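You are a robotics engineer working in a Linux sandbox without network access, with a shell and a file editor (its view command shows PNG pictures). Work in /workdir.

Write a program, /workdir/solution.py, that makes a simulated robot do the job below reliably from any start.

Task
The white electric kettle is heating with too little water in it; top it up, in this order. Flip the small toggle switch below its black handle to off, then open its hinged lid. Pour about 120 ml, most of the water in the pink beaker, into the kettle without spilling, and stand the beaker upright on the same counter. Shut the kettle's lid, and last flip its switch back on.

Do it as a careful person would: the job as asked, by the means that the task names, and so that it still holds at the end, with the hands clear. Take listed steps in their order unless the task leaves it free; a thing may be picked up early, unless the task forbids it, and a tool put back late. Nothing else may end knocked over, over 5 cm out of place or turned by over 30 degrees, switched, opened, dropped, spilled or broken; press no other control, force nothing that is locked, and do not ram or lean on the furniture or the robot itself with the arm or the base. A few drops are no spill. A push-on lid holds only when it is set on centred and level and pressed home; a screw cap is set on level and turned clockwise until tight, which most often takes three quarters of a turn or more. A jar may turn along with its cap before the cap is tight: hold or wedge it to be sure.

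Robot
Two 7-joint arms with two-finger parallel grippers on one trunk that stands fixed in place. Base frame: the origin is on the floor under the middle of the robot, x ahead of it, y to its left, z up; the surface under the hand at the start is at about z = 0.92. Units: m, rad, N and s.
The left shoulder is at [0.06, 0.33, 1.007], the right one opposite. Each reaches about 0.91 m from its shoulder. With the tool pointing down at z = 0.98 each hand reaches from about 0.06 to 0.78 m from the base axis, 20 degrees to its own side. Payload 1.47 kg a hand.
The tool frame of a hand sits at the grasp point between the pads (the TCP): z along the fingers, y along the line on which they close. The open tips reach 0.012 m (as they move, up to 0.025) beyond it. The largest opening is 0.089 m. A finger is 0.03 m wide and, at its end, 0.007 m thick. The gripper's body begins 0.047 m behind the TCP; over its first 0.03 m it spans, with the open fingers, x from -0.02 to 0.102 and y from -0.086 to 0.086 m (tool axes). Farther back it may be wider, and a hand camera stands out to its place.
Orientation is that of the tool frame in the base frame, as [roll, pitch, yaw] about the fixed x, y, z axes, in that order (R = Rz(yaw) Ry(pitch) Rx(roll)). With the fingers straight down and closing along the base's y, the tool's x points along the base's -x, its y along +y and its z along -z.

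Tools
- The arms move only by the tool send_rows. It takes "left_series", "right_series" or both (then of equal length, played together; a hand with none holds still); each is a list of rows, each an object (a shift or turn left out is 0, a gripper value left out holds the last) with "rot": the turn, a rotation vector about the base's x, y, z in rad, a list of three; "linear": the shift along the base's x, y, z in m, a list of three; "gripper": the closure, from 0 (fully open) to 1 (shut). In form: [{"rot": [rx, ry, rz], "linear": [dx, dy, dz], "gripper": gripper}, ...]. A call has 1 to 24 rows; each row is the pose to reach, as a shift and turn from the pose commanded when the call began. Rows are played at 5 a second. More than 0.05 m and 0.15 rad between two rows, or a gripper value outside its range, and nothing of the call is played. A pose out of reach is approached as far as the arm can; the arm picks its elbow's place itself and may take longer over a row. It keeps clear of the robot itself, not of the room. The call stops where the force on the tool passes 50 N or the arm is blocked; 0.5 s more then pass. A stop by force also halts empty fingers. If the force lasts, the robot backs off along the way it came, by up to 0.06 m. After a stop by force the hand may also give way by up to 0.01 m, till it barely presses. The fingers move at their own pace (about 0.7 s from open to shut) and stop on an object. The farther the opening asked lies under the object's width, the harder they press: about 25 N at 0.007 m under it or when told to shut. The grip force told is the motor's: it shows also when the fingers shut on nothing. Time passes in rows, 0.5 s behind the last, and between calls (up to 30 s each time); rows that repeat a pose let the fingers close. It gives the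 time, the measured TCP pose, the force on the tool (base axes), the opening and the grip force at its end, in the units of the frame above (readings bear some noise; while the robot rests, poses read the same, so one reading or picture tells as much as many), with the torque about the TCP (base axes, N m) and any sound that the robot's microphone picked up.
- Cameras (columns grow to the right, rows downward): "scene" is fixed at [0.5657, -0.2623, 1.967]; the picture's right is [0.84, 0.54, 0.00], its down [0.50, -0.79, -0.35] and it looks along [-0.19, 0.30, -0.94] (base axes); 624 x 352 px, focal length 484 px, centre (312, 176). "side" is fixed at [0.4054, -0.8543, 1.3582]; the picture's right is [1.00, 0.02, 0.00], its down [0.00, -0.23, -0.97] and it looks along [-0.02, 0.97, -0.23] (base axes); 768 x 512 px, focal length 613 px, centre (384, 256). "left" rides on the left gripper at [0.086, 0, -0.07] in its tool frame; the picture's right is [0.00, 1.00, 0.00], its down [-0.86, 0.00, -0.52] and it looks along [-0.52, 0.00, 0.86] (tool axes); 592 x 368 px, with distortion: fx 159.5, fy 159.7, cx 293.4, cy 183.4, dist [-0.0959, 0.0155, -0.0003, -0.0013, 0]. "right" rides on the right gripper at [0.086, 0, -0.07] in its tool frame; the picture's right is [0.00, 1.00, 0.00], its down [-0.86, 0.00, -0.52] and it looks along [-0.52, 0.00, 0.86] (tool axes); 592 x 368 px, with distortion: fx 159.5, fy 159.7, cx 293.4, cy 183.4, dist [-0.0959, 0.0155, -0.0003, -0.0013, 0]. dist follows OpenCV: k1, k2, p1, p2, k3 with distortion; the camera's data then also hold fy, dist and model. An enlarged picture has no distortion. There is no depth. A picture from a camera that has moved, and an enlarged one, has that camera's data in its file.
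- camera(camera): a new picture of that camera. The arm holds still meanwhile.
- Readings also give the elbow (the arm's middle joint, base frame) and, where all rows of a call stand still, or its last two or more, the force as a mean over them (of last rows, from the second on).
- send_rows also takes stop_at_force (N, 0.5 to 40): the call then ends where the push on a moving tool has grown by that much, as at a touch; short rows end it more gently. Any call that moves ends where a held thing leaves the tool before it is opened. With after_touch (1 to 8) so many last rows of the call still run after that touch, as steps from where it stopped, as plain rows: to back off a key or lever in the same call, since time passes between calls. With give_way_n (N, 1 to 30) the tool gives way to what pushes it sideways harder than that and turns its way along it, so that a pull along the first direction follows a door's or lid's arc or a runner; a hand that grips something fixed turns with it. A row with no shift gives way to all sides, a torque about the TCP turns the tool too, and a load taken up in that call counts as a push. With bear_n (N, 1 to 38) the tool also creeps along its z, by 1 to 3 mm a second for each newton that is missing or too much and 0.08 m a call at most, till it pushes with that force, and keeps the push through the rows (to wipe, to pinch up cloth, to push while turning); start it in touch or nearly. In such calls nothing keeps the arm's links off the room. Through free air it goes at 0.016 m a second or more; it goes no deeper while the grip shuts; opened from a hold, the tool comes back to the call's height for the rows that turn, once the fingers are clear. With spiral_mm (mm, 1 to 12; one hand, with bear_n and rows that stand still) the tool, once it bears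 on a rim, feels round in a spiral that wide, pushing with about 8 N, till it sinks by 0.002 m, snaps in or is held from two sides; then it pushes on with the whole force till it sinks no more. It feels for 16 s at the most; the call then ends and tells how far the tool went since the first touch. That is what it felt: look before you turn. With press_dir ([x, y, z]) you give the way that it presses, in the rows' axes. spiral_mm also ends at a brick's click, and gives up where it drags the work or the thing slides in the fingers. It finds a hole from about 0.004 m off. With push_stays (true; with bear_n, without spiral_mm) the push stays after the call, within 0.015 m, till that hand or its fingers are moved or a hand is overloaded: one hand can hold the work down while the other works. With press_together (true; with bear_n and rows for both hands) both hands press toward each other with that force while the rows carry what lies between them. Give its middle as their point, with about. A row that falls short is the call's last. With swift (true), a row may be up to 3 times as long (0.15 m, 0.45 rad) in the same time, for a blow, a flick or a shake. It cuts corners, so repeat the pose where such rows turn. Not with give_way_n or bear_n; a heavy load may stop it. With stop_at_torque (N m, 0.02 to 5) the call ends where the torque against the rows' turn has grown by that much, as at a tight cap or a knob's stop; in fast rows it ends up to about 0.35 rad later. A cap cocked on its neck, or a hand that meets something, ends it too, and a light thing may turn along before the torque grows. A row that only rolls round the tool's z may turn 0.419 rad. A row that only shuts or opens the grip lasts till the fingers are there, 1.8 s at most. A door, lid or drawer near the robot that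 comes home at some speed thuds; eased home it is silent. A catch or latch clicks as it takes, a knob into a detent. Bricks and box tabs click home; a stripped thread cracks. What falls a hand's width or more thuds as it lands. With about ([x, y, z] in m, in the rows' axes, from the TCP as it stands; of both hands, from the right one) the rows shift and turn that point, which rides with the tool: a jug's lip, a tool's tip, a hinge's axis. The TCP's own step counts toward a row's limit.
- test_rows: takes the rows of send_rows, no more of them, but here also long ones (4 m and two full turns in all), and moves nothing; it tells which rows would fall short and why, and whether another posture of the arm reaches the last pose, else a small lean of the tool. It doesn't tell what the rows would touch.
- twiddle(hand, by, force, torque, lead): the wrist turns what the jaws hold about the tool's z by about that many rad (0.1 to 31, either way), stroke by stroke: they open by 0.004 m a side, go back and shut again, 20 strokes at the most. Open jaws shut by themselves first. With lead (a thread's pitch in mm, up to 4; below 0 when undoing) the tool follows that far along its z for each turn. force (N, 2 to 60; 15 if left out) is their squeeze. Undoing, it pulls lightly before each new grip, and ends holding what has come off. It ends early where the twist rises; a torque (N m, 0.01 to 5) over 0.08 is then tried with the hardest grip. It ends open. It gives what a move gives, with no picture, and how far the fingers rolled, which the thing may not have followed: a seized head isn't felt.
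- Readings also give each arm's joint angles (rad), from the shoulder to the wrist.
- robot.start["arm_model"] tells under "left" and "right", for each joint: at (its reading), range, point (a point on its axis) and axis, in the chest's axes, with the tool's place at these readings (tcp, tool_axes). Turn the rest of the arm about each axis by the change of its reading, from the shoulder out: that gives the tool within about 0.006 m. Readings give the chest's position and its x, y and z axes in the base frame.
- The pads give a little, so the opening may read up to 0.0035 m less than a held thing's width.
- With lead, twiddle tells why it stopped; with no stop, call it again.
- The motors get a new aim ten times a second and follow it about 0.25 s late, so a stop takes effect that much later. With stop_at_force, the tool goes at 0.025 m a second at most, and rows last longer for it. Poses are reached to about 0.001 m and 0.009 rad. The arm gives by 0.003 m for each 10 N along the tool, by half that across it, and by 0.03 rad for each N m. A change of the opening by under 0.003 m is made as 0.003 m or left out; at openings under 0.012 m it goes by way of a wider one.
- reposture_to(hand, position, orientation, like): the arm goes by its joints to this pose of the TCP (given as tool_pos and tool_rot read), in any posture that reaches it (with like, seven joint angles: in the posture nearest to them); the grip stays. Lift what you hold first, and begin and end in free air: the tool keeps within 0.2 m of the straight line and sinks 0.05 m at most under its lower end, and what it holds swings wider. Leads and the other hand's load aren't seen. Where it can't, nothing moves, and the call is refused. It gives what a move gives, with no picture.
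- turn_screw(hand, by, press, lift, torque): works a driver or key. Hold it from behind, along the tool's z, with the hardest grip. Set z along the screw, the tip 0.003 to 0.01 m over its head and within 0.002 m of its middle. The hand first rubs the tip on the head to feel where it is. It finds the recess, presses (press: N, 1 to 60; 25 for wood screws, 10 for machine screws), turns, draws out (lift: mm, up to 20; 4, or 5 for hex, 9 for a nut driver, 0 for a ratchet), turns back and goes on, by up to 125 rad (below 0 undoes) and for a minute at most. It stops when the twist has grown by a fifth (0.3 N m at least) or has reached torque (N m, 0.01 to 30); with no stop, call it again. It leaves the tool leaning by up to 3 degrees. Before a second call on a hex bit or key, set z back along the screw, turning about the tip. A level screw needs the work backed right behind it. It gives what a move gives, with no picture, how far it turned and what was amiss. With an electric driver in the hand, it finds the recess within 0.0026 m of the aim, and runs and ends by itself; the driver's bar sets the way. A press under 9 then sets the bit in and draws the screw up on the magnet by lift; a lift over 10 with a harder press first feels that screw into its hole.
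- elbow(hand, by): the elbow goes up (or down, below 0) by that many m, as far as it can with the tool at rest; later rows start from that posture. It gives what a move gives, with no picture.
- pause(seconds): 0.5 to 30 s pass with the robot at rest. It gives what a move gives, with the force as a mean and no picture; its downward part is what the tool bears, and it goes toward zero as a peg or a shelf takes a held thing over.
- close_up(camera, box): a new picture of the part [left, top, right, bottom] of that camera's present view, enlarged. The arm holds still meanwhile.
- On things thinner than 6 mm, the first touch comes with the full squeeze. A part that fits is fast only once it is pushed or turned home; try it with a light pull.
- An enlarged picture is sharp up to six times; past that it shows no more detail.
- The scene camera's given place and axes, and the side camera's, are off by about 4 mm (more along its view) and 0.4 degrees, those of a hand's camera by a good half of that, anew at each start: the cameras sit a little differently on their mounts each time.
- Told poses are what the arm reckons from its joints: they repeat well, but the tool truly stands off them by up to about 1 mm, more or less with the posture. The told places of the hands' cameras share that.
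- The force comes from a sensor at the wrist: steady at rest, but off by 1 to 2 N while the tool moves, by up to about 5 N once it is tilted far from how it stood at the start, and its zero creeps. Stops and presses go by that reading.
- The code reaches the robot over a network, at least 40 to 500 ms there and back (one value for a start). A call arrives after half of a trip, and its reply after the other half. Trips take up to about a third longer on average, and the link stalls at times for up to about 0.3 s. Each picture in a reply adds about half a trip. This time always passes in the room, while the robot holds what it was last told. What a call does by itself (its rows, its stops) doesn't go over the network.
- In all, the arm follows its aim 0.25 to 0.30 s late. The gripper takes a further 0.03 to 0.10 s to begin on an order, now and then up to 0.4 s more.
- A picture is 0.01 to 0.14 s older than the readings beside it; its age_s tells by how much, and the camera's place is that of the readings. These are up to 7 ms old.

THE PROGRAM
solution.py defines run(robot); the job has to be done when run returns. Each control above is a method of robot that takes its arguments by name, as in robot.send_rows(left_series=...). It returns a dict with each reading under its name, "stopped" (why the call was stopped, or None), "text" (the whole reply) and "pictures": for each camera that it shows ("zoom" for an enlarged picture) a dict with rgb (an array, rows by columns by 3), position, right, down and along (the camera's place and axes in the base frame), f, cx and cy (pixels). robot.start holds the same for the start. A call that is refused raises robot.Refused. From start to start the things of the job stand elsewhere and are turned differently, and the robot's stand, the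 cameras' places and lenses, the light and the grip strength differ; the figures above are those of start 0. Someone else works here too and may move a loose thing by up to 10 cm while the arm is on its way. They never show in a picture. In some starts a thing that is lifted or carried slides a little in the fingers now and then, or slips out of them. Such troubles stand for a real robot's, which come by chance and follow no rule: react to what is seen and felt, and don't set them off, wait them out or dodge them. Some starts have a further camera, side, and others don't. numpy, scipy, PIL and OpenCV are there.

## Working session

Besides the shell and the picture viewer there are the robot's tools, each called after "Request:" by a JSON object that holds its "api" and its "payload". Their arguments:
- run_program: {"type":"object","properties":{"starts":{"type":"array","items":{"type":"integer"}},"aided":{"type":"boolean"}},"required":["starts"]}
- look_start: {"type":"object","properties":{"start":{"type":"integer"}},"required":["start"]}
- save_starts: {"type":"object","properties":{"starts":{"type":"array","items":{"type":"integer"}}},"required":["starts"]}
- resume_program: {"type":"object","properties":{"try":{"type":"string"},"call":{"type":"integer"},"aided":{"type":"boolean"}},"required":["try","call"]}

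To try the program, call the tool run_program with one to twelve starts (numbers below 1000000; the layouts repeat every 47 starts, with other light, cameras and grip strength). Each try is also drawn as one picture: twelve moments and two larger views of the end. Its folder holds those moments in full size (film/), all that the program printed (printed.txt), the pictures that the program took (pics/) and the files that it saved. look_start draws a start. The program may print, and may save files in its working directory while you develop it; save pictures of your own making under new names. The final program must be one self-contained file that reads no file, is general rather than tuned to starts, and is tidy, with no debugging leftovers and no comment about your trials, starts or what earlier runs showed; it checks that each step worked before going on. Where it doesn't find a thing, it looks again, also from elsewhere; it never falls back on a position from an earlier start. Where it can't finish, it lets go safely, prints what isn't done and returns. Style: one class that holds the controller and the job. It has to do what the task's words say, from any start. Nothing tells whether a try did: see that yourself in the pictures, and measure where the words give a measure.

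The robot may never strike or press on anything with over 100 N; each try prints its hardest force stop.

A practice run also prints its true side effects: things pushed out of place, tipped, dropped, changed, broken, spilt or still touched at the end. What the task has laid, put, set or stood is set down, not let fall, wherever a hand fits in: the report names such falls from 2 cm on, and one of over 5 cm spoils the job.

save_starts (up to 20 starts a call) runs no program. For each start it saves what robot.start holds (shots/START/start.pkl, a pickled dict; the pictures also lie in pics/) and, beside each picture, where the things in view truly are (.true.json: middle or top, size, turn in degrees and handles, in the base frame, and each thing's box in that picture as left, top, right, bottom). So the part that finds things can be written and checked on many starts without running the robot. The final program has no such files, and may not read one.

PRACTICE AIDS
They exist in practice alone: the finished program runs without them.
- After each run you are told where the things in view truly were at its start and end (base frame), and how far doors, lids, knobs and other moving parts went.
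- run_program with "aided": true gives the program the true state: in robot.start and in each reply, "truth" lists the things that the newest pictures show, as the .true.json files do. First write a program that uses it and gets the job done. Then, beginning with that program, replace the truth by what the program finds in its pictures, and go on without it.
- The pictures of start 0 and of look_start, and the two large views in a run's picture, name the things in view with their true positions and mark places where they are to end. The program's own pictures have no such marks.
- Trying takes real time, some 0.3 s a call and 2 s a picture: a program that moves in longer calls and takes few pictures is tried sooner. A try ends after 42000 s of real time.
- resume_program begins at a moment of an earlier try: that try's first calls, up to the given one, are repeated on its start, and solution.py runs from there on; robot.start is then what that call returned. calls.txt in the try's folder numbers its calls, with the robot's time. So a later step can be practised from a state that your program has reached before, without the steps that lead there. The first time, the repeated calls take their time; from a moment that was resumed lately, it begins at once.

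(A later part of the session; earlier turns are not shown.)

View /workdir/dev/m.png

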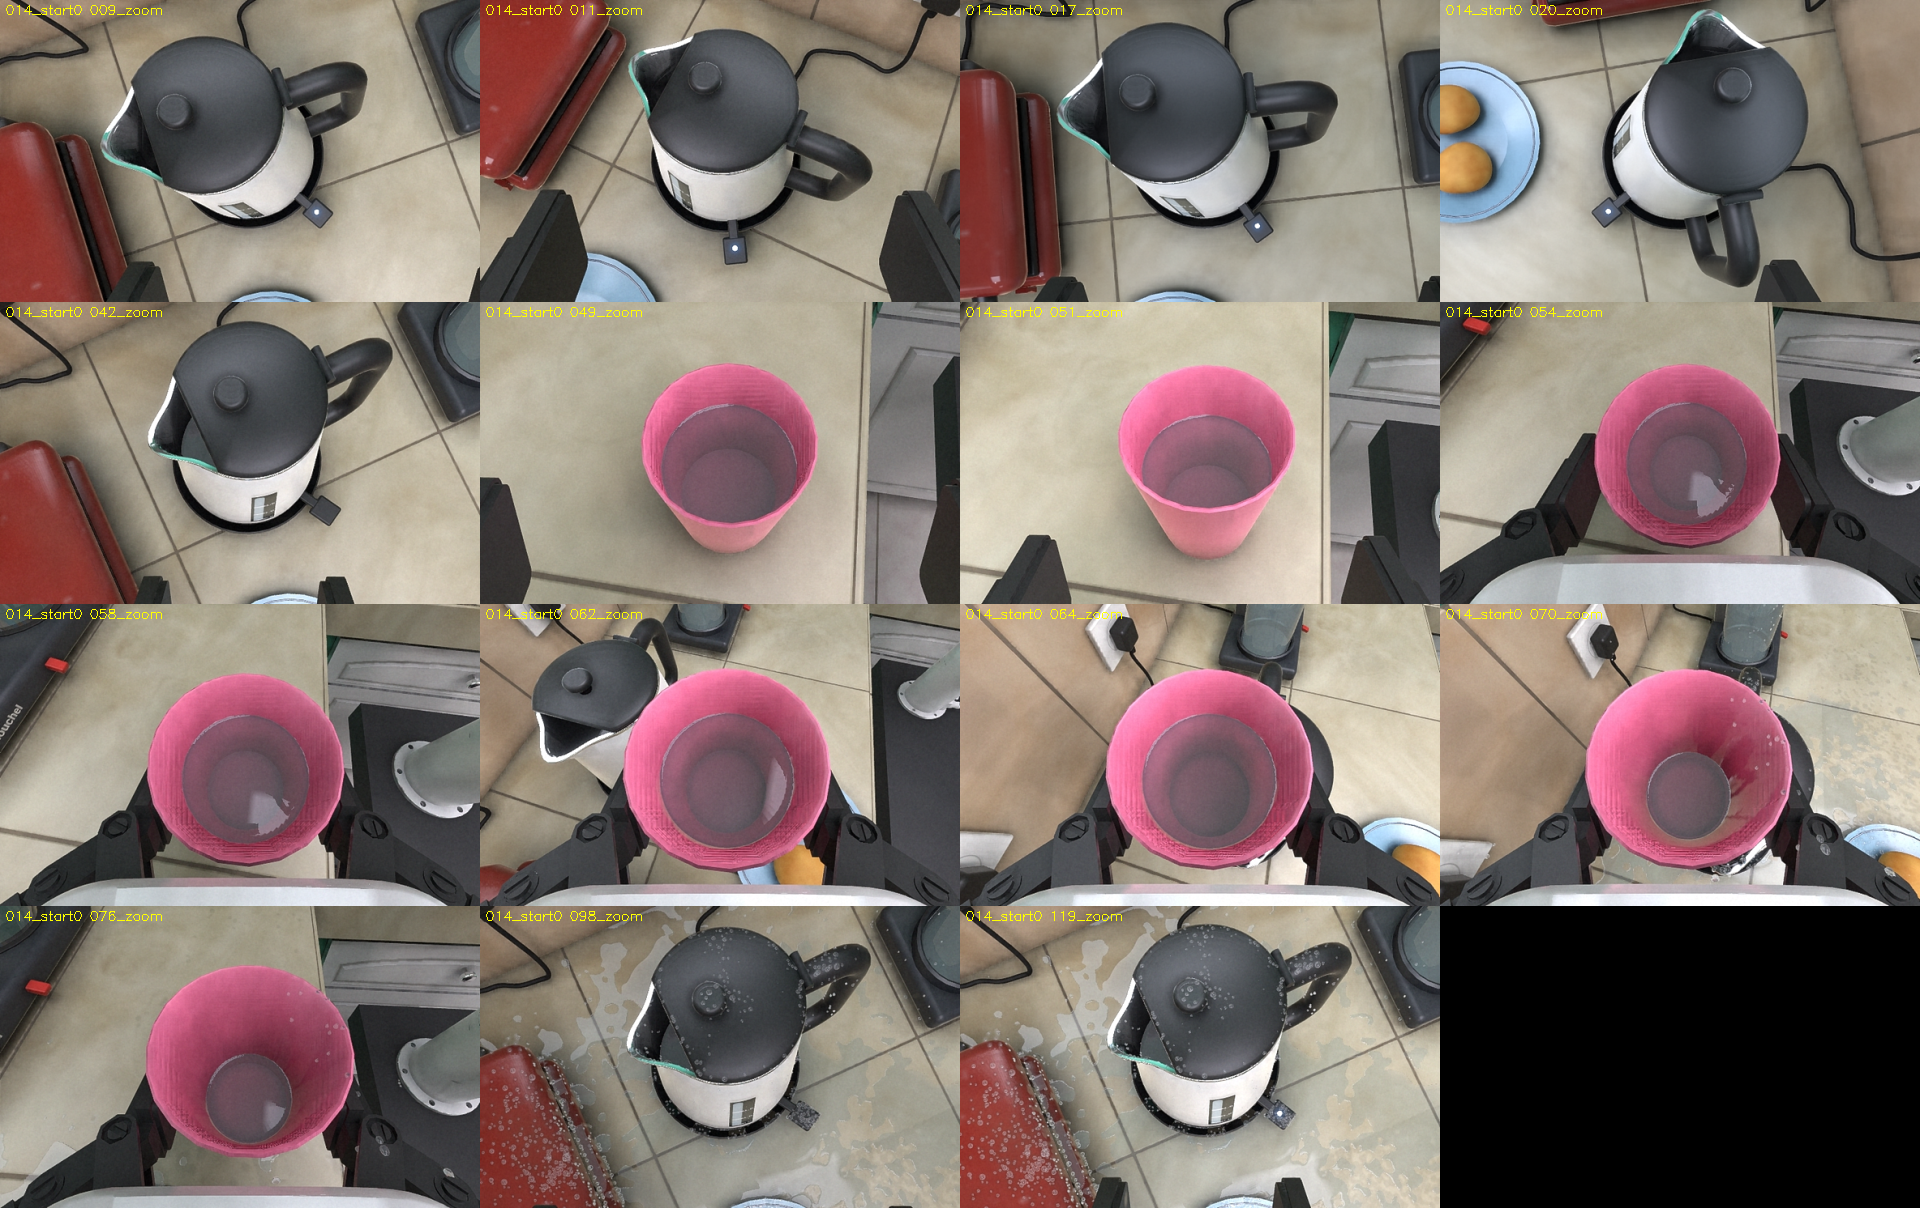

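```bash
cd /workdir; cat src/00_head.py src/10_robot.py src/20_model.py
```

```text
"""Top up the electric kettle: switch off, lid open, pour 120 ml, lid shut, switch on."""
import itertools

import cv2
import numpy as np
from scipy import ndimage
from scipy.optimize import brentq, least_squares
from scipy.spatial.transform import Rotation

UP = np.array([0.0, 0.0, 1.0])
COUNTER = 0.92
WANTED_ML = 120.0
BRIM, POUR_STEP, POUR_HOLD = 0.003, np.radians(3), 8

# The hand: largest opening, and how far the last wrist joint lies behind the TCP.
SPAN, WRIST = 0.089, 0.247
HANDS, AXES = ("left", "right"), ("right", "down", "along")
PARKED = {hand: np.array([-0.15, -0.6, 0.0, 1.15, 0.0, 1.5, 0.0]) for hand in HANDS}

# The kettle, from its axis. "Ahead" is toward the spout; heights are in the base frame.
FOOT_R, BASE_R, BASE_Z = 0.078, 0.092, COUNTER + 0.023
RIM_R, RIM_Z, SPOUT_AHEAD = 0.060, COUNTER + 0.212, 0.079
LID_R, LID_Z, LID_AHEAD, LID_OPEN = 0.0585, COUNTER + 0.215, 0.043, np.radians(82)
HINGE_AHEAD = -0.0615
KNOB_R, KNOB_Z, KNOB_AHEAD = 0.012, COUNTER + 0.237, 0.013
SHUT_PARTS = ["lid", "foot", "base", "handle", "paddle"]

# Its switch: a paddle on a pivot, down when on. Lengths run outward from the pivot.
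SWITCH_BEARING, SWITCH_THROW = np.radians(120), np.radians(14)
PIVOT_R, PIVOT_Z = 0.073, COUNTER + 0.038
PADDLE_IN, PADDLE_OUT, PADDLE_HALF, PADDLE_TOP, LAMP_AT = 0.025, 0.055, 0.013, 0.003, 0.036

# The beaker: height, outer radii at rim and foot, thickness of wall and bottom.
CUP_H, CUP_R, CUP_FOOT_R, CUP_WALL, CUP_FLOOR = 0.095, 0.036, 0.0265, 0.0015, 0.003


class KettleJob:
    """The controller and the job. A pose is (position, rotation matrix); angles are in rad."""

    class Failed(Exception):
        """A step could not be done."""

    class Dropped(Failed):
        """The beaker has left the fingers."""

    def __init__(self, robot):
        self.robot = robot
        self.now = dict(robot.start)
        self.random = np.random.default_rng(0)
        chest = np.array(robot.start["chest position"])
        self.arms = {hand: self.load_arm(robot.start["arm_model"][hand], chest) for hand in HANDS}
        self.cameras = {name: self.load_camera(name, view)
                        for name, view in robot.start["pictures"].items()}
        self.edges = self.kettle_edges()
        self.kettle, self.kettle_yaw, self.lid_angle = None, None, 0.0
        self.lit, self.cup, self.overview = None, None, None
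        self.holder, self.in_hand, self.contents, self.poured = None, None, 0.0, 0.0

    # ------------------------------------------------------------------ readings and moves

    def call(self, control, **arguments):
        reply = getattr(self.robot, control)(**arguments)
        self.now.update(reply)
        return reply

    def pose(self, hand):
        rotation = Rotation.from_euler("xyz", self.now[f"{hand}_tool_rot"])
        return np.array(self.now[f"{hand}_tool_pos"]), rotation.as_matrix()

    def joints(self, hand):
        return np.array(self.now[f"{hand}_joint angles"])

    def width(self, hand):
        return float(np.clip(self.now[f"{hand}_width"], 0, SPAN))

    def force(self, hand):
        return np.array(self.now[f"{hand}_wrist_force"])

    def send(self, hand, poses, start=None, width=None, **how):
        """Play these poses as rows from the commanded pose start; tell why they were stopped."""
        start = start or self.pose(hand)
        grip = {} if width is None else {"gripper": float(np.clip(1 - width / SPAN, 0, 1))}
        for first in range(0, len(poses), 24):
            part = poses[first:first + 24]
            rows = [{"linear": (position - start[0]).tolist(),
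                     "rot": Rotation.from_matrix(rotation @ start[1].T).as_rotvec().tolist(), **grip}
                    for position, rotation in part]
            stopped = self.call("send_rows", **{f"{hand}_series": rows}, **how)["stopped"]
            if stopped:
                return stopped
            start = part[-1]
        return None

    def paced(self, start, corners, step, spin):
        """Rows through these poses, none longer than step or turning more than spin."""
        rows = []
        for corner in corners:
            angle = Rotation.from_matrix(corner[1] @ start[1].T).magnitude()
            steps = max(np.linalg.norm(corner[0] - start[0]) / step, angle / spin, 1)
            rows += self.blend(start, corner, int(np.ceil(steps - 1e-6)))
            start = corner
        return rows

    def move(self, hand, *corners, step=0.025, spin=0.09, width=None):
        """Go through free air by straight lines, and make sure that the hand got there."""
        for _ in range(3):
            stopped = self.send(hand, self.paced(self.pose(hand), corners, step, spin), width=width)
            (position, rotation), corners = self.pose(hand), corners[-1:]
            missed = (np.linalg.norm(position - corners[0][0])
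                      + 0.1 * Rotation.from_matrix(rotation @ corners[0][1].T).magnitude())
            if stopped or missed < 0.003 or missed > 0.04:
                break
            print("DBG missed", hand, round(missed, 4), (position - corners[0][0]).round(4))
        if stopped or missed > 0.008:
            raise self.Failed(f"the {hand} hand did not get where it was sent ({stopped})")

    def grip(self, hand, width, **how):
        self.send(hand, [self.pose(hand)] * 4, width=width, **how)

    def route(self, hand, goal):
        """Postures that lead to goal with room to spare when the joints turn evenly, or None."""
        start, balls = self.joints(hand), self.hand_balls(self.width(hand))
        at_ends = self.clearance(hand, np.array([start, goal]), balls).min()
        need = min(0.025, 0.7 * at_ends, at_ends)
        middle = 0.5 * (start + goal)
        raised = np.concatenate([middle[:1], PARKED[hand][1:4], middle[4:]])
        ways = [[], [raised], [PARKED[hand]]]
        ways += [[self.random.normal(raised, 0.4)] for _ in range(40)]
        arm = self.arms[hand]
        for way in ways:
            stops = [start] + [np.clip(via, arm["low"], arm["high"]) for via in way] + [goal]
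            line = np.vstack([np.linspace(a, b, 30) for a, b in zip(stops, stops[1:])])
            if self.clearance(hand, line, balls).min() >= need - 0.001:
                return [q for a, b in zip(stops, stops[1:])
                        for q in np.linspace(a, b, 1 + max(1, int(np.ceil(abs(b - a).max() / 1.2))))[1:]]
        return None

    def reposture(self, hand, goal):
        """Take the empty hand to this posture. False if there is no way."""
        if np.abs(goal - self.joints(hand)).max() < 0.03:
            return True
        for joints in self.route(hand, goal) or []:
            position, rotation = self.forward(hand, joints)[:2]
            try:
                reply = self.call("reposture_to", hand=hand, position=position.tolist(), like=joints.tolist(),
                                  orientation=Rotation.from_matrix(rotation).as_euler("xyz").tolist())
            except self.robot.Refused as why:
                print("DBG refused", why)
                return False
            if reply["stopped"] or np.abs(joints - self.joints(hand)).max() > 0.4:
                print("DBG off", reply["stopped"], joints, self.joints(hand))
                return False
        return np.abs(goal - self.joints(hand)).max() < 0.4

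    def park(self, hand):
        if not any(self.reposture(hand, PARKED[hand]) for _ in range(3)):
            raise self.Failed(f"the {hand} arm can't get out of the way")

    def begin(self, hand, ways):
        """Bring the arm to the start of the best way that it can get to; give that way's note."""
        for _, note, trail in ways[:6]:
            if self.reposture(hand, trail[0]):
                return note
        raise self.Failed(f"there is no clear way for the {hand} arm")

    # ------------------------------------------------------------------ geometry

    @staticmethod
    def turn(axis, angle):
        return Rotation.from_rotvec(np.asarray(axis) * angle).as_matrix()

    @staticmethod
    def heading(angle):
        return np.stack([np.cos(angle), np.sin(angle), np.zeros_like(angle, dtype=float)], -1)

    @classmethod
    def aim(cls, yaw, pitch, roll=0.0):
        """Tool rotation: fingers along yaw and pitched down, camera on top at no roll."""
        z = cls.heading(yaw) * np.cos(pitch) - UP * np.sin(pitch)
        x = cls.heading(yaw) * np.sin(pitch) + UP * np.cos(pitch)
        return np.column_stack([x, np.cross(z, x), z]) @ cls.turn(UP, roll)

    @classmethod
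    def swing(cls, pose, point, axis, angle):
        """The pose turned about the line through point."""
        turn = cls.turn(axis, angle)
        return point + turn @ (pose[0] - point), turn @ pose[1]

    @staticmethod
    def backed(pose, back, up=0.0):
        """The pose drawn back along the fingers and raised."""
        return pose[0] - pose[1][:, 2] * back + UP * up, pose[1]

    @classmethod
    def blend(cls, start, end, steps):
        """Evenly spaced poses after start, up to end."""
        spin = Rotation.from_matrix(end[1] @ start[1].T).as_rotvec()
        return [(start[0] + (end[0] - start[0]) * t, cls.turn(spin, t) @ start[1])
                for t in np.arange(1, steps + 1) / steps]

    @property
    def ahead(self):
        return self.heading(self.kettle_yaw)

    @property
    def hinge(self):
        """A point on the lid's hinge, and the axis about which it opens."""
        return self.on_kettle(HINGE_AHEAD, 0, LID_Z), np.cross(self.ahead, UP)

    @property
    def pivot(self):
        """The switch's pivot, its outward direction, and the axis about which it goes on."""
        out = self.heading(self.kettle_yaw + SWITCH_BEARING)
        return self.kettle + out * PIVOT_R + UP * PIVOT_Z, out, np.cross(UP, out)

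    def on_kettle(self, ahead, across, height):
        parts = (ahead, self.ahead), (across, np.cross(self.ahead, UP)), (height, UP)
        return self.kettle + sum(np.multiply.outer(size, axis) for size, axis in parts)

    def on_lid(self, ahead, across, height, angle):
        point, axis = self.hinge
        return point + (self.on_kettle(ahead, across, height) - point) @ self.turn(axis, angle).T

    def on_switch(self, outward, across, above, angle):
        point, out, axis = self.pivot
        parts = (outward, out), (across, axis), (above, UP)
        flat = sum(np.multiply.outer(size, way) for size, way in parts)
        return point + flat @ self.turn(axis, angle).T

    # ------------------------------------------------------------------ arm model

    def load_arm(self, model, chest):
        axes = np.array(model["axis"])
        axes /= np.linalg.norm(axes, axis=1, keepdims=True)
        cross = np.array([np.cross(np.eye(3), axis) for axis in axes])
        low, high = np.array(model["range"]).T
        low, high = low + 0.1, high - 0.1
        low[5], high[5], high[3] = -1.25, 2.65, 2.66  # wrist not folded up, elbow not straight
        return dict(at=np.array(model["at"]), axes=axes, cross=cross, low=low, high=high,
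                    points=np.array(model["point"]) + chest, tcp=np.array(model["tcp"]) + chest,
                    tool=Rotation.from_matrix(np.array(model["tool_axes"]).T).as_matrix())

    def forward(self, hand, joints):
        """Tool position and rotation, joint points and joint axes, for rows of joint angles."""
        arm = self.arms[hand]
        angle = (joints - arm["at"])[..., None, None]
        steps = (np.eye(3) + np.sin(angle) * arm["cross"]
                 + (1 - np.cos(angle)) * (arm["cross"] @ arm["cross"]))
        rot, shift, points, axes = np.eye(3), np.zeros(joints.shape[:-1] + (3,)), [], []
        for i, (point, axis) in enumerate(zip(arm["points"], arm["axes"])):
            points.append(rot @ point + shift)
            rot = rot @ steps[..., i, :, :]
            shift = points[-1] - rot @ point
            axes.append(rot @ axis)
        return rot @ arm["tcp"] + shift, rot @ arm["tool"], np.stack(points, -2), np.stack(axes, -2)

    def inverse(self, hand, position, rotation, joints, rounds):
        """Joint angles reached by the least motion, as the arm does it, and what is missed."""
        arm = self.arms[hand]
        for i in range(rounds + 1):
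            tcp, tool, points, axes = self.forward(hand, joints)
            spin = Rotation.from_matrix(rotation @ tool.transpose(0, 2, 1)).as_rotvec()
            error = np.hstack([position - tcp, 0.25 * spin])
            if i == rounds:
                return joints, np.linalg.norm(error, axis=1)
            jac = np.concatenate([np.cross(axes, tcp[:, None] - points), 0.25 * axes], 2)
            normal = jac.transpose(0, 2, 1) @ jac + 1e-4 * np.eye(6)
            step = (jac @ np.linalg.solve(normal, error[..., None]))[..., 0]
            step *= 0.4 / np.maximum(np.abs(step).max(1, keepdims=True), 0.4)
            joints = np.clip(joints + step, arm["low"], arm["high"])

    @staticmethod
    def hand_balls(width):
        """Balls (x, y, z, radius) in the tool frame that cover the gripper at this opening."""
        shut, half = 1 - width / SPAN, width / 2
        tip = 0.012 + 0.013 * np.sqrt(shut)
        balls = [(0, 0, -0.068, 0.023), (0.092, 0, -0.080, 0.019), (0.062, 0, -0.098, 0.012)]
        for s in (-1, 1):
            for x in (-0.011, 0.011):
                balls += [(x, s * (half + 0.0035), tip - 0.004, 0.0045),
                          (x * 0.85, s * (half + 0.006), tip - 0.014, 0.0065),
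                          (x * 0.85, s * (half + 0.006), tip - 0.028, 0.0065)]
            balls += [(0, s * (half + 0.009), tip - 0.046, 0.013),
                      (0, s * (0.077 - 0.034 * shut ** 1.5), -0.064 + 0.027 * shut, 0.011),
                      (0, s * (0.064 - 0.030 * shut ** 1.2), -0.048 + 0.015 * shut, 0.011),
                      (0, s * 0.031, -0.068, 0.023), (0, s * 0.026, -0.098, 0.030),
                      (0, s * 0.019, -0.128, 0.036),
                      (-0.038, s * 0.010, -0.097, 0.017), (-0.038, s * 0.010, -0.114, 0.017)]
        return np.array(balls)

    def body(self, hand, joints, tool_balls):
        """Centres and radii of the balls over the arm (from the shoulder out) and the hand."""
        tcp, tool, points, axes = self.forward(hand, joints)
        shoulder, elbow, wrist = points[..., 1, :], points[..., 3, :], points[..., 5, :]
        fore, side, back = axes[..., 4, :], -axes[..., 5, :], -tool[..., 2]
        fore = fore * np.sign(((wrist - elbow) * fore).sum(-1, keepdims=True))
        links = [(0.5 * (shoulder + elbow), 0.08), (elbow, 0.085),
                 (wrist - 0.31 * fore, 0.06), (wrist - 0.25 * fore, 0.055),
                 (wrist - 0.19 * fore, 0.05), (wrist - 0.13 * fore + 0.03 * side, 0.042),
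                 (wrist - 0.07 * fore + 0.058 * side, 0.035), (wrist + 0.055 * side, 0.045),
                 (wrist, 0.045), (0.5 * (wrist + tcp + WRIST * back), 0.045),
                 (tcp + WRIST * back, 0.047), (tcp + 0.205 * back, 0.043), (tcp + 0.165 * back, 0.042)]
        held = tcp[..., None, :] + tool_balls[:, :3] @ np.swapaxes(tool, -1, -2)
        return ((np.stack([centre for centre, _ in links], -2), np.array([r for _, r in links])),
                (held, tool_balls[:, 3]))

    # ------------------------------------------------------------------ clearance

    @staticmethod
    def outside(*excess):
        """Signed distance to a solid, from how far a point lies beyond each of its bounds."""
        excess = np.stack(np.broadcast_arrays(*excess))
        return np.linalg.norm(np.maximum(excess, 0), axis=0) + np.minimum(excess.max(0), 0)

    def room_gap(self, centres, mind_cup):
        """Distance from these points to the kettle, the beaker and what stands round them."""
        if self.kettle is None:
            return self.outside(0.4 - centres[..., 0], centres[..., 2] - COUNTER - 0.25)
        off, z = centres - self.kettle, centres[..., 2]
        x, y = off[..., 0], off[..., 1]
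        ahead, across, radial = off @ self.ahead, off @ self.hinge[1], np.hypot(x, y)
        wall = FOOT_R + (RIM_R - FOOT_R) * np.clip((z - BASE_Z) / (RIM_Z - BASE_Z), 0, 1)
        point, axis = self.hinge
        lid = (centres - point) @ self.turn(axis, self.lid_angle) + point - self.kettle
        gaps = [z - COUNTER,
                self.outside(radial - BASE_R, z - BASE_Z),
                self.outside(radial - wall, z - RIM_Z),
                self.outside(np.hypot(ahead - 0.055, across) - 0.024, abs(z - RIM_Z + 0.02) - 0.02),
                self.outside(abs(ahead + 0.1) - 0.04, abs(across) - 0.013, z - RIM_Z + 0.01),
                self.outside(np.hypot(lid[..., 0], lid[..., 1]) - LID_R, lid @ self.ahead - LID_AHEAD,
                             abs(lid[..., 2] - LID_Z) - 0.005),
                # Kept free for the wall and for the appliances in the kettle's row.
                0.18 - x,
                self.outside(-0.21 - x, 0.17 - y, z - COUNTER - 0.13),
                self.outside(-0.10 - x, y + 0.25, z - COUNTER - 0.33),
                self.outside(0.72 - abs(y), z - COUNTER - 0.30)]
        if mind_cup and self.cup is not None:
            to_cup = np.linalg.norm(centres[..., :2] - self.cup[:2], axis=-1)
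            gaps.append(self.outside(to_cup - CUP_R, z - COUNTER - CUP_H))
        return np.min(gaps, 0)

    def clearance(self, hand, joints, tool_balls, mind_cup=True, other=None):
        """Least free space round arm and hand beyond their margins, for rows of joint angles."""
        (arm, arm_r), (tool, tool_r) = self.body(hand, joints, tool_balls)
        gaps = [self.room_gap(tool, mind_cup) - tool_r,
                self.room_gap(arm, True) - arm_r - 0.008,
                arm[..., 2] - arm_r - COUNTER - 0.05]  # low things lie about on the counter
        both, both_r = np.concatenate([arm, tool], -2), np.concatenate([arm_r, tool_r])
        gaps.append(np.hypot(both[..., 0] + 0.095, both[..., 1]) - both_r - 0.045)  # the trunk
        shoulder = self.arms[hand]["points"][1]
        for centre, radius in (shoulder, 0.11), (arm[..., :1, :], 0.09), (arm[..., 1:2, :], 0.09):
            gaps.append(np.linalg.norm(both[..., 7:, :] - centre, axis=-1) - both_r[7:] - radius)
        gaps = np.min([gap.min(-1) for gap in gaps], 0)
        name = "left" if hand == "right" else "right"
        other = other or (self.joints(name), self.hand_balls(min(self.width(name), SPAN)))
        (arm, arm_r), (tool, tool_r) = self.body(name, *other)
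        rest = np.vstack([arm, tool, self.arms[name]["points"][1]])
        rest_r = np.concatenate([arm_r + 0.01, tool_r, [0.12]])
        flat = both.reshape(-1, 3)
        apart = np.sqrt(np.maximum((flat ** 2).sum(1)[:, None] + (rest ** 2).sum(1) - 2 * flat @ rest.T, 0))
        apart = (apart - rest_r).min(1).reshape(both.shape[:-1]) - both_r
        return np.minimum(gaps, apart.min(-1) - 0.012)

    # ------------------------------------------------------------------ planning

    def trace(self, hand, paths, joints):
        """The joint angles along each path from these postures, and whether it can be followed."""
        trail, good = [], np.ones(len(joints), bool)
        for step in zip(*paths):
            position, rotation = (np.array(part) for part in zip(*step))
            moved, missed = self.inverse(hand, position, rotation, joints, 3)
            good &= (missed < 0.002) & (np.abs(moved - joints).max(1) < 0.7)
            trail.append(joints := moved)
        return np.stack(trail, 1), good

    def postures(self, hand, poses, count=14):
        """Differing postures for each pose: the pose's index and the joint angles."""
        arm = self.arms[hand]
        seeds = self.random.uniform(arm["low"], arm["high"], (len(poses), count, 7))
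        seeds[..., :4] = self.random.normal(PARKED[hand][:4], (0.7, 0.5, 0.6, 0.4), seeds[..., :4].shape)
        seeds[:, 0] = self.joints(hand)
        index = np.repeat(np.arange(len(poses)), count)
        position, rotation = (np.array(part)[index] for part in zip(*poses))
        joints, missed = self.inverse(hand, position, rotation, seeds.reshape(-1, 7), 22)
        return index[missed < 5e-4], joints[missed < 5e-4]

    def rate(self, hand, trail, gap):
        """What a way costs: little room, joints near their ends, and fast turning joints."""
        arm = self.arms[hand]
        slack = np.minimum(trail - arm["low"], arm["high"] - trail).min((1, 2))
        jerk = np.abs(np.diff(trail, axis=1)).max((1, 2), initial=0)
        travel = np.abs(trail[:, 0] - self.joints(hand)).sum(1)
        return (3 * np.exp(-gap / 0.006) + 3 * np.maximum(0.25 - slack, 0)
                + 1.5 * np.maximum(jerk - 0.25, 0) + 0.03 * travel)

    def plan(self, hand, options, balls, gaps=None, count=14):
        """Rank ways to follow one of the options (cost, path, note): (cost, note, joint trail).

        So many postures are tried for each option; with count 0, only the present one.
        """
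        index, joints = np.arange(len(options)), np.tile(self.joints(hand), (len(options), 1))
        if count and options:
            index, joints = self.postures(hand, [path[0] for _, path, _ in options], count)
        if not len(index):
            return []
        trail, good = self.trace(hand, [options[i][1] for i in index], joints)
        index, trail = index[good], trail[good]
        if not len(index):
            return []
        gap = np.array([gaps(options[i][2], way) if gaps else self.clearance(hand, way, balls).min()
                        for i, way in zip(index, trail)])
        cost = self.rate(hand, trail, gap) + [options[i][0] for i in index]
        self.dbg = [(cost[k], gap[k], options[index[k]][2], trail[k]) for k in np.argsort(cost)]
        return [(cost[k], options[index[k]][2], trail[k]) for k in np.argsort(cost) if gap[k] > 0.002]
```

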